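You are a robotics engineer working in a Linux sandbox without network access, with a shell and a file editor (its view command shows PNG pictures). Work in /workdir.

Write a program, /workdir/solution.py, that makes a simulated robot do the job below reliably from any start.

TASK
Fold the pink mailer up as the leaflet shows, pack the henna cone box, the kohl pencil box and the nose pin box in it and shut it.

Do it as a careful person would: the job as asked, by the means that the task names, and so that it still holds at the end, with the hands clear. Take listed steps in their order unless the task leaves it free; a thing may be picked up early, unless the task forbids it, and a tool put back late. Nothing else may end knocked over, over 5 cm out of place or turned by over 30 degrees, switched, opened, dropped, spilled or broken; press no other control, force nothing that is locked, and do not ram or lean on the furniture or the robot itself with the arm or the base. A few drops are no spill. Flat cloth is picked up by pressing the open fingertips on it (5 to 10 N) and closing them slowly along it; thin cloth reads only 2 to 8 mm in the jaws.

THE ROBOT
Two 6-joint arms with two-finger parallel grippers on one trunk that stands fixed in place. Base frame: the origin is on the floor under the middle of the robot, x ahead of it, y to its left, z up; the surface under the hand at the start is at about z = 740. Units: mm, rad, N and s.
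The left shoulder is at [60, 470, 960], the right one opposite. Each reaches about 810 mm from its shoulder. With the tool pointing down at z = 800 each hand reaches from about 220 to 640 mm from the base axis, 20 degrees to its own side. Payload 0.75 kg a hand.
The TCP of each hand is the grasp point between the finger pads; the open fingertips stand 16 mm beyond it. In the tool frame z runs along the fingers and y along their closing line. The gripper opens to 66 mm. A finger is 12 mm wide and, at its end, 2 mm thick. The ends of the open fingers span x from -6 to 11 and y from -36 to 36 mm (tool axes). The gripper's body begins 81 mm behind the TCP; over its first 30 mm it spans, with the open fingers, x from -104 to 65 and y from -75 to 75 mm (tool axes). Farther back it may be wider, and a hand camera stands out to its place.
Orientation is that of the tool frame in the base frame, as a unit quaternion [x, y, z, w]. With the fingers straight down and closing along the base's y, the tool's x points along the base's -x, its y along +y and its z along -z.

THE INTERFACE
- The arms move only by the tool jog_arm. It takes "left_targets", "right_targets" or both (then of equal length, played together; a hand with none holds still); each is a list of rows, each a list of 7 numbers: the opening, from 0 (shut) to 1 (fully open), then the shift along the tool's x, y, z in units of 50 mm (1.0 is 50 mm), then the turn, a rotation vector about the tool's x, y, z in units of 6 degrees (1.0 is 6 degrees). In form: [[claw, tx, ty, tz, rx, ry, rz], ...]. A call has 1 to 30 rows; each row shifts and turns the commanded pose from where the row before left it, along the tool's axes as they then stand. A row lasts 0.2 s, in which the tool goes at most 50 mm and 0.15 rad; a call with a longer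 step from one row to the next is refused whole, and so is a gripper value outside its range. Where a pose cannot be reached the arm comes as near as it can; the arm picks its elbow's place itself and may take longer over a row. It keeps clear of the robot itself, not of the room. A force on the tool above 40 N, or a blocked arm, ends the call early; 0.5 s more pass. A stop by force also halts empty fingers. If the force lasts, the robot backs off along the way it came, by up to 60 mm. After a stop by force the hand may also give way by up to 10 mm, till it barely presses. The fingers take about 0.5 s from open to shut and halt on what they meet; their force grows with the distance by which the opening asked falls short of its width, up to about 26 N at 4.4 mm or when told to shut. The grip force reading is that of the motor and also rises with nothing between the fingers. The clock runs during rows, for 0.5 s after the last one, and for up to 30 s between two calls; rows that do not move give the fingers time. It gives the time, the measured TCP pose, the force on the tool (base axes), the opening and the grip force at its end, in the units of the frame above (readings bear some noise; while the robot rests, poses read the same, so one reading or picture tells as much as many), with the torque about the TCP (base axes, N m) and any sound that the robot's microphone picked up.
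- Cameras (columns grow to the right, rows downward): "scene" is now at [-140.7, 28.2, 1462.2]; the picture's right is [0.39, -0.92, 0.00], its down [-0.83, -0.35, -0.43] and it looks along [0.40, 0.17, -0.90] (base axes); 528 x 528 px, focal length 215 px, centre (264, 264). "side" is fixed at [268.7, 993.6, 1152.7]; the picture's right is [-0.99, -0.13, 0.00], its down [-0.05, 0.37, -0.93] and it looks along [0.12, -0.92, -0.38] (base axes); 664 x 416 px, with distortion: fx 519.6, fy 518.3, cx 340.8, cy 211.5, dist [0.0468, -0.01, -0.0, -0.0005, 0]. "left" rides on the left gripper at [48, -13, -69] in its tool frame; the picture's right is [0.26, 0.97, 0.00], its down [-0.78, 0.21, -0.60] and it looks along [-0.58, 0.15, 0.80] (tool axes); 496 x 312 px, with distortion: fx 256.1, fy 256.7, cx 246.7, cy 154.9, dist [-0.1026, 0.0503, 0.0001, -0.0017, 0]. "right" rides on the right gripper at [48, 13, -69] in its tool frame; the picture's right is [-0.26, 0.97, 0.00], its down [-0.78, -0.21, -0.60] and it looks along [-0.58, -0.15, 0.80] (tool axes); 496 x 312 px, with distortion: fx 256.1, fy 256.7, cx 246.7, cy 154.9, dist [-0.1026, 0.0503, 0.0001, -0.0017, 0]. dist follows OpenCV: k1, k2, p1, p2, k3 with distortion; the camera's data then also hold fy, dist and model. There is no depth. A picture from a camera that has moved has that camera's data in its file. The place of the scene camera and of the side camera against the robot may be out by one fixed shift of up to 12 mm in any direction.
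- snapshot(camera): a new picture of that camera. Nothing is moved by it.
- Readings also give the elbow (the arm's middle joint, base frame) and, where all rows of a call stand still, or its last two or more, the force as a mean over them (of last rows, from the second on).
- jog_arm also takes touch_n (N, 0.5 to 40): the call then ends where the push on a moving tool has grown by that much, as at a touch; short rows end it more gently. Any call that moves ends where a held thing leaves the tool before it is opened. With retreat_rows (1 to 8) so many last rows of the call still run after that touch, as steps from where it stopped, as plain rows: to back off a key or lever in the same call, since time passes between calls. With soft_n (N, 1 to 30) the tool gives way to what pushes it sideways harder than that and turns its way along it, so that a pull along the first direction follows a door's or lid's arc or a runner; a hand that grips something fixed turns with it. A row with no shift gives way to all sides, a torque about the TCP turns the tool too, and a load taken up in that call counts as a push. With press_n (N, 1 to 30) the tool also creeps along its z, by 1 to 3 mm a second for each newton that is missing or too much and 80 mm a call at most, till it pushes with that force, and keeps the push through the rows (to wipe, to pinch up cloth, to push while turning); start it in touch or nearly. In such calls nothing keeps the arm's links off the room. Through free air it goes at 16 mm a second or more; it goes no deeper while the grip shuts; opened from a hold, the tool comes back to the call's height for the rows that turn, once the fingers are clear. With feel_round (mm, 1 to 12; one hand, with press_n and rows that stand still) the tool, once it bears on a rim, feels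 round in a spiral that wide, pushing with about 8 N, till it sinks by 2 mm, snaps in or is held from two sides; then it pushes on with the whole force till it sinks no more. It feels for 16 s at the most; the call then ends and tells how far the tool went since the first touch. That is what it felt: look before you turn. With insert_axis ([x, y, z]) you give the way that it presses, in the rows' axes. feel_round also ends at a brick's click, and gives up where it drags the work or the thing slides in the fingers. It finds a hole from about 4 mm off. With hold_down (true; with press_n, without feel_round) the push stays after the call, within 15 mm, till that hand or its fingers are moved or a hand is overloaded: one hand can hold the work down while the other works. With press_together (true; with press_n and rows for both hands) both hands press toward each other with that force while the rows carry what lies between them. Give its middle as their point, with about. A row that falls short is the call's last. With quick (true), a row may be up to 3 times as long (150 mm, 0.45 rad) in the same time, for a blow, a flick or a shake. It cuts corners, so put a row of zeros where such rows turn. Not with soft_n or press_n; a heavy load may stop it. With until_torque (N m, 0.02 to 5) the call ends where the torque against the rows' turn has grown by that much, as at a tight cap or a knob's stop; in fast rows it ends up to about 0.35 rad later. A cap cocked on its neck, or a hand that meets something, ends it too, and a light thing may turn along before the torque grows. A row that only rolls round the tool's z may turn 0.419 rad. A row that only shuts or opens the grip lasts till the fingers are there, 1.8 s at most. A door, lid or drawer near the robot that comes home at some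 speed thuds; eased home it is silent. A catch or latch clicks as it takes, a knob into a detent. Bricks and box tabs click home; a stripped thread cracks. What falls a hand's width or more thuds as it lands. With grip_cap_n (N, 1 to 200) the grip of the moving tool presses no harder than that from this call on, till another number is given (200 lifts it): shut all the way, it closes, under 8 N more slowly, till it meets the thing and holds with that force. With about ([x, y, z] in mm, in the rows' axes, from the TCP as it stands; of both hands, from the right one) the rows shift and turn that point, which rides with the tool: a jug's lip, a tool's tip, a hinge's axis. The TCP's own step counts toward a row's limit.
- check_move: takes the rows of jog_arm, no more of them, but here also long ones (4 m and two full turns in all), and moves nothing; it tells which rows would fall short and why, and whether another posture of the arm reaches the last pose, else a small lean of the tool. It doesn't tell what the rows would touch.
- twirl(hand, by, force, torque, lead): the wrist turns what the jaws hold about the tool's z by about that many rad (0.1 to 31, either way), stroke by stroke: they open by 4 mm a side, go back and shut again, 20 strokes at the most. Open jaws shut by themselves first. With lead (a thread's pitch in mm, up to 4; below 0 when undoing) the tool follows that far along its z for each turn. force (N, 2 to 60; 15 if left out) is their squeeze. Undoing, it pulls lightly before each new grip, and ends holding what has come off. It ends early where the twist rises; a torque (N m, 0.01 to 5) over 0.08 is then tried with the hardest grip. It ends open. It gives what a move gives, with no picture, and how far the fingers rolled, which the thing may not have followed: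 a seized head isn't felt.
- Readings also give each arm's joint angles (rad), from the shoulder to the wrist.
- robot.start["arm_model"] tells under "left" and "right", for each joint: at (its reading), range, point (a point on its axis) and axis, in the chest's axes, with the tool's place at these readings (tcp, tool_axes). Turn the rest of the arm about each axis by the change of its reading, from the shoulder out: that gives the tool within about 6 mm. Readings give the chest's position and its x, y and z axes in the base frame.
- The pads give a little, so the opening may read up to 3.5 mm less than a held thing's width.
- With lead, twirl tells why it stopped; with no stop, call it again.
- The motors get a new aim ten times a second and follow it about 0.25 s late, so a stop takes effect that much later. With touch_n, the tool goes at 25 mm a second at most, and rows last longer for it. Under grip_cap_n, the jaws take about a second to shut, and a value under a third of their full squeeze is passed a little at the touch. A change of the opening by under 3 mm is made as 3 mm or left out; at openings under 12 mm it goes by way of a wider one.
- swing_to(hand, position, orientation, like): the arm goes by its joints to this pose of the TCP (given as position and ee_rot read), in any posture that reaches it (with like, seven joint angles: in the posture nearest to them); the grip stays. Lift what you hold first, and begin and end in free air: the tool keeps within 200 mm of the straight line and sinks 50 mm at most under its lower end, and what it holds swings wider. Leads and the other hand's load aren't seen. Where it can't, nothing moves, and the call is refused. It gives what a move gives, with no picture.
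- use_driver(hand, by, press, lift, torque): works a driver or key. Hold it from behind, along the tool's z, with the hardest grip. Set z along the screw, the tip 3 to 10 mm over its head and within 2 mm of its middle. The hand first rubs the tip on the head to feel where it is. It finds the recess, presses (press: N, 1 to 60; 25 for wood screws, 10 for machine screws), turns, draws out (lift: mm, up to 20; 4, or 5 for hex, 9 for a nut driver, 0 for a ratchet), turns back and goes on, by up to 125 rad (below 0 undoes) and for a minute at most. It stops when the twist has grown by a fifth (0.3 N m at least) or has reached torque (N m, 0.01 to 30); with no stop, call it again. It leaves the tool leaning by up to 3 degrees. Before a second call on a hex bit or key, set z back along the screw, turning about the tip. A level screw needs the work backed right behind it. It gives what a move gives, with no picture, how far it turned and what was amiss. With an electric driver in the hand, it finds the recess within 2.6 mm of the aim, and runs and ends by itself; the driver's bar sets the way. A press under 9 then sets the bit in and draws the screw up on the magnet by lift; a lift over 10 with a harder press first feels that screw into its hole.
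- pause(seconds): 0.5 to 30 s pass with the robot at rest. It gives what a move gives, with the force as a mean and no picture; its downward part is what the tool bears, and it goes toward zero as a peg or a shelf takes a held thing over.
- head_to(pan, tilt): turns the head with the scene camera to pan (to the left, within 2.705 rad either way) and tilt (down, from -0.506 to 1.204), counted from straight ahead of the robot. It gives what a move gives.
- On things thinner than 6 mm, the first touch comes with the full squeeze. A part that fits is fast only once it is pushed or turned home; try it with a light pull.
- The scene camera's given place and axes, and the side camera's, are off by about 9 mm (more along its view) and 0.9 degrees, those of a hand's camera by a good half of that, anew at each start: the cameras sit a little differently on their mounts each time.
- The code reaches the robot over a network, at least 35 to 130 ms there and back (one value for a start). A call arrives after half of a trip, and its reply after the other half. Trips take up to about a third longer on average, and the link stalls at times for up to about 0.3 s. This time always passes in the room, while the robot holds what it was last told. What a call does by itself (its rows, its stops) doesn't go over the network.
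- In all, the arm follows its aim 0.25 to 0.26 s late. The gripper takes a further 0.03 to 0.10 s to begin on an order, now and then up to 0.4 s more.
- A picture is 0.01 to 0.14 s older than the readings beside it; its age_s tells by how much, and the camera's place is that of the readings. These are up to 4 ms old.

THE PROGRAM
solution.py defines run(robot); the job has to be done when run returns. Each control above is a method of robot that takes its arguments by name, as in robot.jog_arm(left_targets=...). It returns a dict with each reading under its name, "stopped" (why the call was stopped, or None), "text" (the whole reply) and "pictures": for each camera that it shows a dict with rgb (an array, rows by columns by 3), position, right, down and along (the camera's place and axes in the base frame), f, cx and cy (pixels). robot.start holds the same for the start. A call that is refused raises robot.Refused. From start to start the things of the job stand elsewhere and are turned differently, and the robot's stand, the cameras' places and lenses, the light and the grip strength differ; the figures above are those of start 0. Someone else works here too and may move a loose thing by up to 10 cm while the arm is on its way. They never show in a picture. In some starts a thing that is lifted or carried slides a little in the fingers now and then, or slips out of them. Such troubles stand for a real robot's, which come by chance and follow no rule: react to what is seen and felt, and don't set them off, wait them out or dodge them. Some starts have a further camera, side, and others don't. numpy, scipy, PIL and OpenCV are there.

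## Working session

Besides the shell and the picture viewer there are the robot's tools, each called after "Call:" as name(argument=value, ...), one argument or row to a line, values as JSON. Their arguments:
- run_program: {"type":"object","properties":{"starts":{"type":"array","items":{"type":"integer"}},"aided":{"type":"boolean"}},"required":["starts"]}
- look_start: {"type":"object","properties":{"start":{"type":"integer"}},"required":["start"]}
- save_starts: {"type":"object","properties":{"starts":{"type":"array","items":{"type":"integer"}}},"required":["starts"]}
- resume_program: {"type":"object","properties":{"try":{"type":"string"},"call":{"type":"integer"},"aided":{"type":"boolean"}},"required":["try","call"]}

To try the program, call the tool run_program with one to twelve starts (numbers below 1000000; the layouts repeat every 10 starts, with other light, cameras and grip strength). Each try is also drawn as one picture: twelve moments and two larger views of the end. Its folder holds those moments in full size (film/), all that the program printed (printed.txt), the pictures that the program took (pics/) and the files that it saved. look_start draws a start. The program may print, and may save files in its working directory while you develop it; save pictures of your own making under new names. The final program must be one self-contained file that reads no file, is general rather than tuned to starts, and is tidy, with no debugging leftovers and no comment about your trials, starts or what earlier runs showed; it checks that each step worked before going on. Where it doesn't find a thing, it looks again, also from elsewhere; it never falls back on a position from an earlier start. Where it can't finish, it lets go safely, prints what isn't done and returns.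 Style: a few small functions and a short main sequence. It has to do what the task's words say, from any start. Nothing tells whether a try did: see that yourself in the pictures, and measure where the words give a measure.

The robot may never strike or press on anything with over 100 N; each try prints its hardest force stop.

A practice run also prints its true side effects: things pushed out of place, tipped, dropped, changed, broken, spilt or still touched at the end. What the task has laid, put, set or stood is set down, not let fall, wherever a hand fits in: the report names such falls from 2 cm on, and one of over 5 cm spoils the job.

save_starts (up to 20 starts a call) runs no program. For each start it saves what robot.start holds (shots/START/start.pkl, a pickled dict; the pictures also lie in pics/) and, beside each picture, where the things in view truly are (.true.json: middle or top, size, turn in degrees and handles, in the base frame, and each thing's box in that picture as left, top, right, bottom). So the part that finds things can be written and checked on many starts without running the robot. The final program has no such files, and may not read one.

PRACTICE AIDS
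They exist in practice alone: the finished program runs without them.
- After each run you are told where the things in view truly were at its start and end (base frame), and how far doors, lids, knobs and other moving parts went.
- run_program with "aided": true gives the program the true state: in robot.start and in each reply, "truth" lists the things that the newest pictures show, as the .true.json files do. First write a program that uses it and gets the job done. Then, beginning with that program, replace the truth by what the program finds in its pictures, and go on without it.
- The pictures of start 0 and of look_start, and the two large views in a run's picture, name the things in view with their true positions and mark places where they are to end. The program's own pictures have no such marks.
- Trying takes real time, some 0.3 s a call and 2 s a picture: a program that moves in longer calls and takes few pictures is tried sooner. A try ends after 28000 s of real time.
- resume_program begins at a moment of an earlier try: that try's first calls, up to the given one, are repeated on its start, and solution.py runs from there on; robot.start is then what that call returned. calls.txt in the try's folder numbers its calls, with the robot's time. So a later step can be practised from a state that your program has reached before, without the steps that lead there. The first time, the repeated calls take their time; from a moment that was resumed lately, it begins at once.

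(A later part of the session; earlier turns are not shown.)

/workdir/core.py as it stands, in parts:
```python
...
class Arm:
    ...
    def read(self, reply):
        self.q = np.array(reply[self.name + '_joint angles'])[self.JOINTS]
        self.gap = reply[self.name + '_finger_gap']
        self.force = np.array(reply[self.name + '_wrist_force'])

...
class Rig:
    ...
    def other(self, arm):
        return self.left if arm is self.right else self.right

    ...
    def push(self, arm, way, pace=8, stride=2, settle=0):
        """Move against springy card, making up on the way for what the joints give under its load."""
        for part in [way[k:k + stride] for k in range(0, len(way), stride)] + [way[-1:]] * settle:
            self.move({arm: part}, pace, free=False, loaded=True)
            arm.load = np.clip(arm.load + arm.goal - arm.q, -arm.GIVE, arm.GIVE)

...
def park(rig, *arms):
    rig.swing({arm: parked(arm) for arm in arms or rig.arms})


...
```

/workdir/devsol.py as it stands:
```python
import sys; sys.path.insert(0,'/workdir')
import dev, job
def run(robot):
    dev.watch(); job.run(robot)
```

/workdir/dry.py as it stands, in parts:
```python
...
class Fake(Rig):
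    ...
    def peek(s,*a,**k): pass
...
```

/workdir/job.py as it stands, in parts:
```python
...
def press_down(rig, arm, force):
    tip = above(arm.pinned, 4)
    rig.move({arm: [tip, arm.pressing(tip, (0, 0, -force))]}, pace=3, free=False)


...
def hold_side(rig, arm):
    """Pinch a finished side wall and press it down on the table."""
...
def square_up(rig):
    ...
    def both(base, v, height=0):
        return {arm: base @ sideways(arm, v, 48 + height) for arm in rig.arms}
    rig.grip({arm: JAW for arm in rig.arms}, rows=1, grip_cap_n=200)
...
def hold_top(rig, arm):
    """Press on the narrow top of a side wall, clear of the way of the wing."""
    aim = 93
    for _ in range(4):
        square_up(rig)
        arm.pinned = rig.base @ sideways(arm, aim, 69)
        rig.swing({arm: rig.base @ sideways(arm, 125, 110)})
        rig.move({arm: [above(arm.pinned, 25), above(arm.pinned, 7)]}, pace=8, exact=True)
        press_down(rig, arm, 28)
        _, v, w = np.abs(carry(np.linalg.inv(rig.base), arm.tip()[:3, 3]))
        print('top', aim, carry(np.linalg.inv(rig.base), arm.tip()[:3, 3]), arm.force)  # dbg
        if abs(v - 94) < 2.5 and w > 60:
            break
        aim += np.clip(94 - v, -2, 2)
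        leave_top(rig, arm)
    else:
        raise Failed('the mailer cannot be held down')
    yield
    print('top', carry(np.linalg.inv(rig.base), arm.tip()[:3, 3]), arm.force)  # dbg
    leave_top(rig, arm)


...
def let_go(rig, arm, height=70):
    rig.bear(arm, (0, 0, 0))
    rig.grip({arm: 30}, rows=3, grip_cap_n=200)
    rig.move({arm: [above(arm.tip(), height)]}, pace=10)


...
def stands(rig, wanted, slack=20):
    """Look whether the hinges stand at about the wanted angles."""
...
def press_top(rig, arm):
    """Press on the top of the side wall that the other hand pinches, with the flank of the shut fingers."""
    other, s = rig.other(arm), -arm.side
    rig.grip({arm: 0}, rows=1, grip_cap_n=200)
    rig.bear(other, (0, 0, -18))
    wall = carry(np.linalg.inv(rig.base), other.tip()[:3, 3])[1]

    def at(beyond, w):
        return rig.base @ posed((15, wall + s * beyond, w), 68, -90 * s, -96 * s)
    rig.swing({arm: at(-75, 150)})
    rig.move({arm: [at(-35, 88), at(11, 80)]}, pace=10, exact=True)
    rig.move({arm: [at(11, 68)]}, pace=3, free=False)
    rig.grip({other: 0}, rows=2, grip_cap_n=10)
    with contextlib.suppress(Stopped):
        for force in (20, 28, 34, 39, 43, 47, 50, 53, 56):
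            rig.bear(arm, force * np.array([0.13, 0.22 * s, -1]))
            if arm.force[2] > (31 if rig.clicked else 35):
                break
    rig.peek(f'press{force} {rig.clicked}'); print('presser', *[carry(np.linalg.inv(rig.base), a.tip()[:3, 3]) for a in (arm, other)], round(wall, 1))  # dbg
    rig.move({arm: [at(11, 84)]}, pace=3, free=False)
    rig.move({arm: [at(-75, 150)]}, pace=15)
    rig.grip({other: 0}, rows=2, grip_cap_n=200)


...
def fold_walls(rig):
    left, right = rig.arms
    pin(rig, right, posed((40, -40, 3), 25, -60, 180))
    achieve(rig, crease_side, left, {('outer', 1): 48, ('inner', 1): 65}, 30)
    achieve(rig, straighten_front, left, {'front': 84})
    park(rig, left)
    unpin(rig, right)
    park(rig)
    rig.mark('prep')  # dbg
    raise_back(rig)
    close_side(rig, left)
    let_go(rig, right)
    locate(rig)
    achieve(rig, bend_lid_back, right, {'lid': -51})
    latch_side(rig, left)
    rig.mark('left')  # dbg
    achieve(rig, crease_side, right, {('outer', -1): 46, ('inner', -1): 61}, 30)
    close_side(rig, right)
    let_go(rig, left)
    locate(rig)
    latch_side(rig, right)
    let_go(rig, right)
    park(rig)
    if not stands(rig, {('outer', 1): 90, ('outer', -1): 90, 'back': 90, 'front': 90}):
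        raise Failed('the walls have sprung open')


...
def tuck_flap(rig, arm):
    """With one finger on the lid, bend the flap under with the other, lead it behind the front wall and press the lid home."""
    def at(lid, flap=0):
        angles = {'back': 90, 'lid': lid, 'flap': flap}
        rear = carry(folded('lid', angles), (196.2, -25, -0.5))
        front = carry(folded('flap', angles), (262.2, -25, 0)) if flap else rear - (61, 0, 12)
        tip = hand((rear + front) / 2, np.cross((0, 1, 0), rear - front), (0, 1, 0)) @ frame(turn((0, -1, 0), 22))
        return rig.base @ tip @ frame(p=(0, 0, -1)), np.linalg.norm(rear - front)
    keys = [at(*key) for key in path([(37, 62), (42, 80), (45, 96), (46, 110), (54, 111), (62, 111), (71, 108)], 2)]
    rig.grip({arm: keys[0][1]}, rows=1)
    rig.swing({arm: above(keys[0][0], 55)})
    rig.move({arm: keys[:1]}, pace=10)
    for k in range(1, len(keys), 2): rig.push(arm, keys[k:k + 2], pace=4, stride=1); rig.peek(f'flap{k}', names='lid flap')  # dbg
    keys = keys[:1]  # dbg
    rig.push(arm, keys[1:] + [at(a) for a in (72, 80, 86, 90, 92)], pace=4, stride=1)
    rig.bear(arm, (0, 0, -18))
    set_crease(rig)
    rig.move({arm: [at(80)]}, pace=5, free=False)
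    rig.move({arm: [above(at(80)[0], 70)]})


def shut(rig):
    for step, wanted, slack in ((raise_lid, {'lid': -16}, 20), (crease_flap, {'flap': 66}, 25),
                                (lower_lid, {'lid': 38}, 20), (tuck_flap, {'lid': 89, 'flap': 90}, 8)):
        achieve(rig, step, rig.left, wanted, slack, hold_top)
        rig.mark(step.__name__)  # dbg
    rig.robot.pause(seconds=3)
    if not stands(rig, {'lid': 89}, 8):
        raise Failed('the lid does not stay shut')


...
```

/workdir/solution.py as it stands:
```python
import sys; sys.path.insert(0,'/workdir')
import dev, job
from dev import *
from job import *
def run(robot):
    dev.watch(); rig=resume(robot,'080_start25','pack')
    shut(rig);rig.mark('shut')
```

View /workdir/v/a.png

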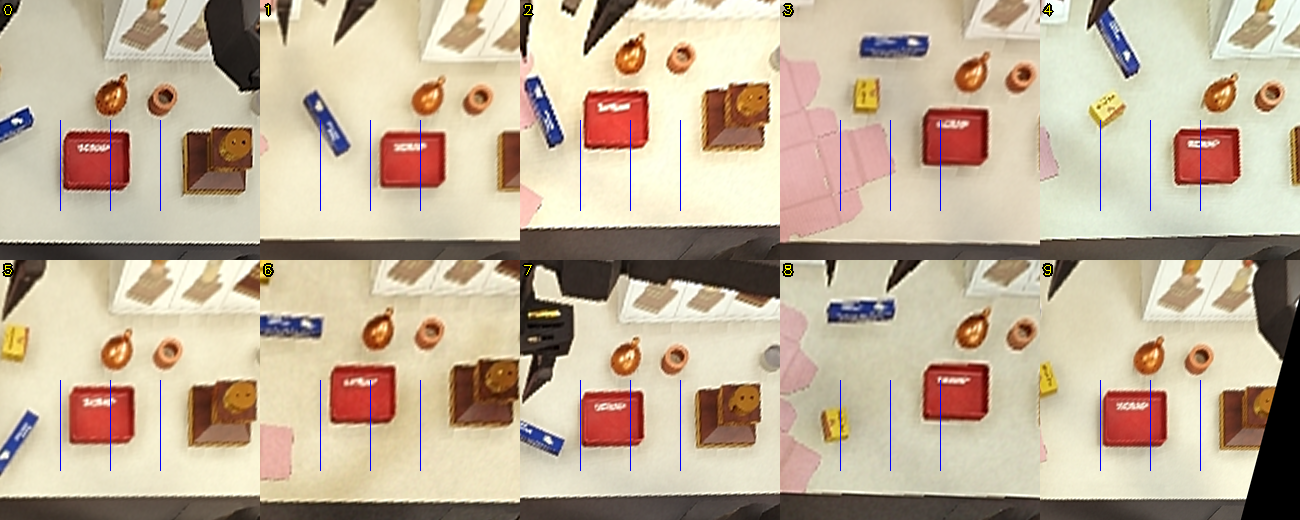

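```bash
cd /workdir && python - <<'E'
s=open('job.py').read()
def rep(a,b):
    global s
    assert s.count(a)==1,a
    s=s.replace(a,b)
rep("v, 48 + height)","v, 52 + height)")
rep("if abs(v - 94) < 2.5 and w > 60:","if abs(v - 93.6) < 2.2 and w > 60:")
rep("aim += np.clip(94 - v, -2, 2)","aim += np.clip(93.6 - v, -1.5, 1.5)")
rep("    aim = 93\n","    aim = 92.5\n")
rep("press_down(rig, arm, 28)","press_down(rig, arm, 26)")
rep("            if arm.force[2] > (31 if rig.clicked else 35):\n","            if arm.force[2] > (31 if rig.clicked else 35) or s * (arm.tip() - other.tip())[1, 3] < 4:\n")
rep('''    let_go(rig, right)
    park(rig)
    if not stands(rig, {('outer', 1): 90''','''    let_go(rig, right)
    park(rig)
    with hold_side(rig, left):
        press_top(rig, right)
    if not stands(rig, {('outer', 1): 90''')
rep('''    for k in range(1, len(keys), 2): rig.push(arm, keys[k:k + 2], pace=4, stride=1); rig.peek(f'flap{k}', names='lid flap')  # dbg
''','''    for k in range(1, len(keys), 4): rig.push(arm, keys[k:k + 4], pace=4, stride=1); rig.peek(f'flap{k}', names='lid flap')  # dbg
''')
rep("(lower_lid, {'lid': 38}, 20)","(lower_lid, {'lid': 33}, 20)")
open('job.py','w').write(s)
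E
python -c "import job" && cp devsol.py solution.py
```

```text
(no output)
```

Call:
run_program(
  starts=[27,28,29,32],
  aided=true,
)

```text
start 27: the program ran to its end; ended at 1022 s after 639 calls; force stops 0; side effects: eid box left side is still touched; eid box left inner is still touched; picture: runs/084_start27/film.png
truly, at the start (base frame, mm): pink mailer middle [291.0, 118.0, 741.0], turned -97.0 degrees; henna cone box middle [363.0, 471.0, 749.0], turned -127.0 degrees; pink mailer inside top [295.0, 117.0, 743.0], turned -97.0 degrees; kohl pencil box middle [346.0, -159.0, 748.0], turned -115.0 degrees; nose pin box middle [580.0, -183.0, 749.0], turned -66.0 degrees; pink mailer left lid wing middle [478.0, 206.0, 741.0], turned to 0.0 degrees (shut 90.0, open 0.0); pink mailer left back ear middle [392.0, 226.0, 741.0], turned to 0.0 degrees (shut 90.0, open 0.0); pink mailer left inner wall middle [315.0, 315.0, 741.0], turned to 0.0 degrees (shut 90.0, open 0.0); pink mailer left wall top middle [311.0, 281.0, 741.0], turned to 0.0 degrees (shut 90.0, open 0.0); pink mailer left outer wall middle [307.0, 247.0, 741.0], turned to -0.0 degrees (shut 90.0, open 0.0); pink mailer right inner wall middle [267.0, -80.0, 741.0], turned to 0.0 degrees (shut 90.0, open 0.0); pink mailer right wall top middle [271.0, -46.0, 741.0], turned to 0.0 degrees (shut 90.0, open 0.0); pink mailer right outer wall middle [275.0, -11.0, 741.0], turned to -0.0 degrees (shut 90.0, open 0.0); pink mailer right back ear middle [363.0, -12.0, 741.0], turned to 0.0 degrees (shut 90.0, open 0.0); pink mailer right front ear middle [191.0, 9.0, 741.0], turned to -0.0 degrees (shut 90.0, open 0.0); pink mailer lid middle [464.0, 96.0, 741.0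], turned to -0.0 degrees (shut 90.0, open 0.0)
truly, at the end (base frame, mm): pink mailer middle [366.0, 22.0, 799.0], turned -96.0 degrees; henna cone box middle [363.0, 471.0, 749.0], turned -127.0 degrees; pink mailer inside top [371.0, 22.0, 801.0], turned -96.0 degrees; kohl pencil box middle [270.0, -324.0, 748.0], turned -90.0 degrees; nose pin box middle [525.0, -268.0, 749.0], turned 180.0 degrees; pink mailer left front ear middle [341.0, 107.0, 861.0], turned to 89.3 degrees (shut 90.0, open 0.0); pink mailer left wall top middle [378.0, 95.0, 888.0], turned to 65.1 degrees (shut 90.0, open 0.0); pink mailer left inner wall middle [376.0, 92.0, 858.0], turned to 99.3 degrees (shut 90.0, open 0.0); pink mailer left outer wall middle [378.0, 107.0, 858.0], turned to 89.1 degrees (shut 90.0, open 0.0); pink mailer right back ear middle [394.0, -87.0, 801.0], turned to 75.9 degrees (shut 90.0, open 0.0); pink mailer left back ear middle [414.0, 100.0, 857.0], turned to 89.3 degrees (shut 90.0, open 0.0); pink mailer right front ear middle [319.0, -81.0, 805.0], turned to 73.0 degrees (shut 90.0, open 0.0); pink mailer right lid wing middle [433.0, -123.0, 876.0], turned to 0.7 degrees (shut 90.0, open 0.0); pink mailer right outer wall middle [353.0, -102.0, 764.0], turned to 2.4 degrees (shut 90.0, open 0.0); pink mailer right wall top middle [349.0, -136.0, 755.0], turned to 2.2 degrees (shut 90.0, open 0.0); pink mailer front wall middle [306.0, 19.0, 832.0], turned to 81.1 degrees (shut 90.0, open 0.0)
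truly, parts that move: pink mailer left lid wing turns from 90 (shut) to 0 (open) degrees: 0 at the start, 0 to 0.1 on the way, 0.1 at the end; pink mailer left back ear turns from 90 (shut) to 0 (open) degrees: 0 at the start, 0 to 154.3 on the way, 89.3 at the end; pink mailer left inner wall turns from 90 (shut) to 0 (open) degrees: 0 at the start, -3.1 to 109.1 on the way, 99.3 at the end; pink mailer left wall top turns from 90 (shut) to 0 (open) degrees: 0 at the start, 0 to 89.3 on the way, 65.1 at the end; pink mailer left outer wall turns from 90 (shut) to 0 (open) degrees: -0 at the start, -0 to 90.4 on the way, 89.1 at the end; pink mailer right inner wall turns from 90 (shut) to 0 (open) degrees: 0 at the start, 0 to 3.1 on the way, 3.1 at the end; pink mailer right wall top turns from 90 (shut) to 0 (open) degrees: 0 at the start, 0 to 3.6 on the way, 2.2 at the end; pink mailer right outer wall turns from 90 (shut) to 0 (open) degrees: -0 at the start, -0 to 7.5 on the way, 2.4 at the end
Stopped: a move was cut short: out of reach. Not done: folding the back and side walls, folding the wings, packing the boxes, shutting the lid.

start 28: the program ran to its end; ended at 673 s after 442 calls; force stops 1, the hardest at 40 N; side effects: none; picture: runs/084_start28/film.png
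truly, at the start (base frame, mm): pink mailer middle [354.0, 17.0, 741.0], turned -116.0 degrees; henna cone box middle [606.0, 277.0, 749.0], turned -106.0 degrees; pink mailer inside top [358.0, 15.0, 743.0], turned -116.0 degrees; kohl pencil box middle [584.0, -280.0, 748.0], turned -86.0 degrees; nose pin box middle [356.0, -233.0, 749.0], turned -170.0 degrees; pink mailer left front ear middle [329.0, 163.0, 741.0], turned to -0.0 degrees (shut 90.0, open 0.0); pink mailer left outer wall middle [412.0, 134.0, 741.0], turned to -0.0 degrees (shut 90.0, open 0.0); pink mailer front wall middle [275.0, 56.0, 741.0], turned to 0.0 degrees (shut 90.0, open 0.0); pink mailer left wall top middle [427.0, 165.0, 741.0], turned to 0.0 degrees (shut 90.0, open 0.0); pink mailer left inner wall middle [442.0, 196.0, 741.0], turned to 0.0 degrees (shut 90.0, open 0.0); pink mailer left back ear middle [485.0, 86.0, 741.0], turned to 0.0 degrees (shut 90.0, open 0.0); pink mailer right inner wall middle [266.0, -162.0, 741.0], turned to 0.0 degrees (shut 90.0, open 0.0); pink mailer right wall top middle [281.0, -131.0, 741.0], turned to 0.0 degrees (shut 90.0, open 0.0); pink mailer right outer wall middle [297.0, -100.0, 741.0], turned to -0.0 degrees (shut 90.0, open 0.0); pink mailer back wall middle [433.0, -22.0, 741.0], turned to -0.0 degrees (shut 90.0, open 0.0); pink mailer right back ear middle [379.0, -129.0, 741.0], turned to 0.0 degrees (shut 90.0, open 0.0)
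truly, at the end (base frame, mm): pink mailer middle [362.0, 19.0, 742.0], turned -88.0 degrees; henna cone box middle [606.0, 277.0, 749.0], turned -106.0 degrees; pink mailer inside top [366.0, 19.0, 743.0], turned -88.0 degrees; kohl pencil box middle [584.0, -280.0, 748.0], turned -86.0 degrees; nose pin box middle [357.0, -326.0, 749.0], turned 179.0 degrees; pink mailer left back ear middle [446.0, 116.0, 767.0], turned to 91.0 degrees (shut 90.0, open 0.0); pink mailer right front ear middle [289.0, -103.0, 764.0], turned to -1.5 degrees (shut 90.0, open 0.0); pink mailer right outer wall middle [366.0, -111.0, 742.0], turned to 0.3 degrees (shut 90.0, open 0.0); pink mailer right wall top middle [367.0, -146.0, 742.0], turned to 0.1 degrees (shut 90.0, open 0.0); pink mailer back wall middle [450.0, 22.0, 742.0], turned to -0.0 degrees (shut 90.0, open 0.0); pink mailer right inner wall middle [368.0, -180.0, 742.0], turned to 0.0 degrees (shut 90.0, open 0.0); pink mailer left front ear middle [302.0, 117.0, 780.0], turned to 78.2 degrees (shut 90.0, open 0.0); pink mailer left outer wall middle [358.0, 149.0, 742.0], turned to 0.3 degrees (shut 90.0, open 0.0); pink mailer right back ear middle [452.0, -98.0, 742.0], turned to 1.0 degrees (shut 90.0, open 0.0); pink mailer front wall middle [285.0, 16.0, 765.0], turned to 49.9 degrees (shut 90.0, open 0.0); pink mailer lid middle [536.0, 24.0, 742.0], turned to 0.0 degrees (shut 90.0, open 0.0)
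truly, parts that move: pink mailer left front ear turns from 90 (shut) to 0 (open) degrees: -0 at the start, -0 to 136.4 on the way, 78.2 at the end; pink mailer left outer wall turns from 90 (shut) to 0 (open) degrees: -0 at the start, -0 to 0.6 on the way, 0.3 at the end; pink mailer front wall turns from 90 (shut) to 0 (open) degrees: 0 at the start, 0 to 121.4 on the way, 49.9 at the end; pink mailer left wall top turns from 90 (shut) to 0 (open) degrees: 0 at the start, 0 to 1.1 on the way, 0.5 at the end; pink mailer left inner wall turns from 90 (shut) to 0 (open) degrees: 0 at the start, -0.2 to 0 on the way, -0.2 at the end; pink mailer left back ear turns from 90 (shut) to 0 (open) degrees: 0 at the start, 0 to 156.2 on the way, 91 at the end; pink mailer right inner wall turns from 90 (shut) to 0 (open) degrees: 0 at the start, 0 to 0 on the way, 0 at the end; pink mailer right wall top turns from 90 (shut) to 0 (open) degrees: 0 at the start, 0 to 0.1 on the way, 0.1 at the end
Stopped: the right hand could not fold front ear. Not done: folding the front wall and the ears, folding the back and side walls, folding the wings, packing the boxes, shutting the lid.

start 29: the program ran to its end; ended at 80 s after 50 calls; force stops 0; side effects: none; picture: runs/084_start29/film.png
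truly, at the start (base frame, mm): pink mailer middle [297.0, 85.0, 741.0], turned -77.0 degrees; henna cone box middle [440.0, 471.0, 749.0], turned -11.0 degrees; pink mailer inside top [301.0, 86.0, 743.0], turned -77.0 degrees; kohl pencil box middle [581.0, -70.0, 748.0], turned 104.0 degrees; nose pin box middle [451.0, -140.0, 749.0], turned -161.0 degrees; pink mailer right front ear middle [239.0, -51.0, 741.0], turned to -0.0 degrees (shut 90.0, open 0.0); pink mailer right wall top middle [334.0, -76.0, 741.0], turned to 0.0 degrees (shut 90.0, open 0.0); pink mailer right outer wall middle [326.0, -42.0, 741.0], turned to -0.0 degrees (shut 90.0, open 0.0); pink mailer right inner wall middle [341.0, -109.0, 741.0], turned to 0.0 degrees (shut 90.0, open 0.0); pink mailer right back ear middle [408.0, -13.0, 741.0], turned to 0.0 degrees (shut 90.0, open 0.0); pink mailer front wall middle [212.0, 65.0, 741.0], turned to 0.0 degrees (shut 90.0, open 0.0); pink mailer left lid wing middle [444.0, 231.0, 741.0], turned to 0.0 degrees (shut 90.0, open 0.0); pink mailer left back ear middle [356.0, 221.0, 741.0], turned to 0.0 degrees (shut 90.0, open 0.0); pink mailer back wall middle [383.0, 104.0, 741.0], turned to -0.0 degrees (shut 90.0, open 0.0); pink mailer lid middle [468.0, 123.0, 741.0], turned to -0.0 degrees (shut 90.0, open 0.0); pink mailer right lid wing middle [492.0, 16.0, 741.0], turned to 0.0 degrees (shut 90.0, open 0.0)
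truly, at the end (base frame, mm): pink mailer middle [297.0, 85.0, 741.0], turned -77.0 degrees; henna cone box middle [440.0, 471.0, 749.0], turned -11.0 degrees; pink mailer inside top [301.0, 86.0, 743.0], turned -77.0 degrees; kohl pencil box middle [581.0, -70.0, 748.0], turned 104.0 degrees; nose pin box middle [451.0, -140.0, 749.0], turned -161.0 degrees; pink mailer right lid wing middle [492.0, 16.0, 741.0], turned to 0.0 degrees (shut 90.0, open 0.0); pink mailer right back ear middle [408.0, -13.0, 741.0], turned to 0.0 degrees (shut 90.0, open 0.0); pink mailer right inner wall middle [341.0, -109.0, 741.0], turned to 0.0 degrees (shut 90.0, open 0.0); pink mailer left back ear middle [356.0, 221.0, 741.0], turned to 0.0 degrees (shut 90.0, open 0.0); pink mailer left inner wall middle [254.0, 279.0, 741.0], turned to 0.0 degrees (shut 90.0, open 0.0); pink mailer left wall top middle [261.0, 246.0, 741.0], turned to 0.0 degrees (shut 90.0, open 0.0); pink mailer right wall top middle [334.0, -76.0, 741.0], turned to 0.0 degrees (shut 90.0, open 0.0); pink mailer left outer wall middle [269.0, 212.0, 741.0], turned to -0.0 degrees (shut 90.0, open 0.0); pink mailer left lid wing middle [444.0, 231.0, 741.0], turned to 0.0 degrees (shut 90.0, open 0.0); pink mailer right outer wall middle [326.0, -42.0, 741.0], turned to -0.0 degrees (shut 90.0, open 0.0); pierced copper dome middle [493.0, -350.0, 769.0], turned 90.0 degrees
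truly, parts that move: pink mailer right front ear turns from 90 (shut) to 0 (open) degrees: -0 at the start, -0 to -0 on the way, -0 at the end; pink mailer right wall top turns from 90 (shut) to 0 (open) degrees: 0 at the start, 0 to 0 on the way, 0 at the end; pink mailer right outer wall turns from 90 (shut) to 0 (open) degrees: -0 at the start, -0 to -0 on the way, -0 at the end; pink mailer right inner wall turns from 90 (shut) to 0 (open) degrees: 0 at the start, 0 to 0 on the way, 0 at the end; pink mailer right back ear turns from 90 (shut) to 0 (open) degrees: 0 at the start, 0 to 0 on the way, 0 at the end; pink mailer front wall turns from 90 (shut) to 0 (open) degrees: 0 at the start, 0 to 0 on the way, 0 at the end; pink mailer left lid wing turns from 90 (shut) to 0 (open) degrees: 0 at the start, 0 to 0 on the way, 0 at the end; pink mailer left back ear turns from 90 (shut) to 0 (open) degrees: 0 at the start, 0 to 0 on the way, 0 at the end
Stopped: the kohl pencil box cannot be put aside. Not done: laying it out, folding the front wall and the ears, folding the back and side walls, folding the wings, packing the boxes, shutting the lid.

start 32: the program ran to its end; ended at 1082 s after 698 calls; force stops 4, the hardest at 40 N; side effects: eid box left inner is still touched; picture: runs/084_start32/film.png
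truly, at the start (base frame, mm): pink mailer middle [353.0, 43.0, 741.0], turned -121.0 degrees; henna cone box middle [608.0, 469.0, 749.0], turned -180.0 degrees; pink mailer inside top [356.0, 41.0, 743.0], turned -121.0 degrees; kohl pencil box middle [442.0, -181.0, 751.0], turned 23.0 degrees; nose pin box middle [611.0, -107.0, 751.0], turned -59.0 degrees; pink mailer right back ear middle [366.0, -104.0, 741.0], turned to -0.0 degrees (shut 90.0, open 0.0); pink mailer right wall top middle [269.0, -99.0, 741.0], turned to -0.0 degrees (shut 90.0, open 0.0); pink mailer right outer wall middle [287.0, -69.0, 741.0], turned to -0.0 degrees (shut 90.0, open 0.0); pink mailer right inner wall middle [252.0, -128.0, 741.0], turned to -0.0 degrees (shut 90.0, open 0.0); pink mailer right lid wing middle [447.0, -141.0, 741.0], turned to -0.0 degrees (shut 90.0, open 0.0); pink mailer left front ear middle [339.0, 190.0, 741.0], turned to -0.0 degrees (shut 90.0, open 0.0); pink mailer left outer wall middle [419.0, 155.0, 741.0], turned to -0.0 degrees (shut 90.0, open 0.0); pink mailer left wall top middle [437.0, 185.0, 741.0], turned to 0.0 degrees (shut 90.0, open 0.0); pink mailer back wall middle [429.0, -2.0, 741.0], turned to -0.0 degrees (shut 90.0, open 0.0); pink mailer right front ear middle [217.0, -16.0, 741.0], turned to -0.0 degrees (shut 90.0, open 0.0); pink mailer left inner wall middle [454.0, 214.0, 741.0], turned to 0.0 degrees (shut 90.0, open 0.0)
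truly, at the end (base frame, mm): pink mailer middle [372.0, -3.0, 742.0], turned -91.0 degrees; henna cone box middle [608.0, 469.0, 749.0], turned -180.0 degrees; pink mailer inside top [376.0, -3.0, 743.0], turned -91.0 degrees; kohl pencil box middle [322.0, -339.0, 748.0], turned 90.0 degrees; nose pin box middle [564.0, -249.0, 749.0], turned 179.0 degrees; pink mailer left inner wall middle [374.0, 111.0, 837.0], turned to 32.5 degrees (shut 90.0, open 0.0); pink mailer left wall top middle [374.0, 118.0, 804.0], turned to 1.4 degrees (shut 90.0, open 0.0); pink mailer right back ear middle [431.0, -100.0, 781.0], turned to 88.6 degrees (shut 90.0, open 0.0); pink mailer right front ear middle [334.0, -102.0, 775.0], turned to 80.9 degrees (shut 90.0, open 0.0); pink mailer left front ear middle [338.0, 94.0, 775.0], turned to 85.0 degrees (shut 90.0, open 0.0); pink mailer left outer wall middle [374.0, 106.0, 771.0], turned to 70.0 degrees (shut 90.0, open 0.0); pink mailer left back ear middle [434.0, 91.0, 780.0], turned to 87.7 degrees (shut 90.0, open 0.0); pink mailer right lid wing middle [510.0, -116.0, 825.0], turned to 1.2 degrees (shut 90.0, open 0.0); pink mailer right outer wall middle [370.0, -133.0, 742.0], turned to 0.2 degrees (shut 90.0, open 0.0); pink mailer front wall middle [311.0, -2.0, 772.0], turned to 81.4 degrees (shut 90.0, open 0.0); pink mailer back wall middle [451.0, -5.0, 764.0], turned to 44.5 degrees (shut 90.0, open 0.0)
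truly, parts that move: pink mailer right back ear turns from 90 (shut) to 0 (open) degrees: -0 at the start, -0 to 151.7 on the way, 88.6 at the end; pink mailer right wall top turns from 90 (shut) to 0 (open) degrees: -0 at the start, -0 to -0 on the way, 0 at the end; pink mailer right outer wall turns from 90 (shut) to 0 (open) degrees: -0 at the start, -0 to 1.4 on the way, 0.2 at the end; pink mailer right inner wall turns from 90 (shut) to 0 (open) degrees: -0 at the start, -0 to -0 on the way, -0 at the end; pink mailer right lid wing turns from 90 (shut) to 0 (open) degrees: -0 at the start, -0 to 1.3 on the way, 1.2 at the end; pink mailer left front ear turns from 90 (shut) to 0 (open) degrees: -0 at the start, -9.6 to 142.1 on the way, 85 at the end; pink mailer left outer wall turns from 90 (shut) to 0 (open) degrees: -0 at the start, -0 to 91.1 on the way, 70 at the end; pink mailer left wall top turns from 90 (shut) to 0 (open) degrees: 0 at the start, -2.9 to 14.8 on the way, 1.4 at the end
Stopped: the left side wall does not close. Not done: folding the back and side walls, folding the wings, packing the boxes, shutting the lid.
```

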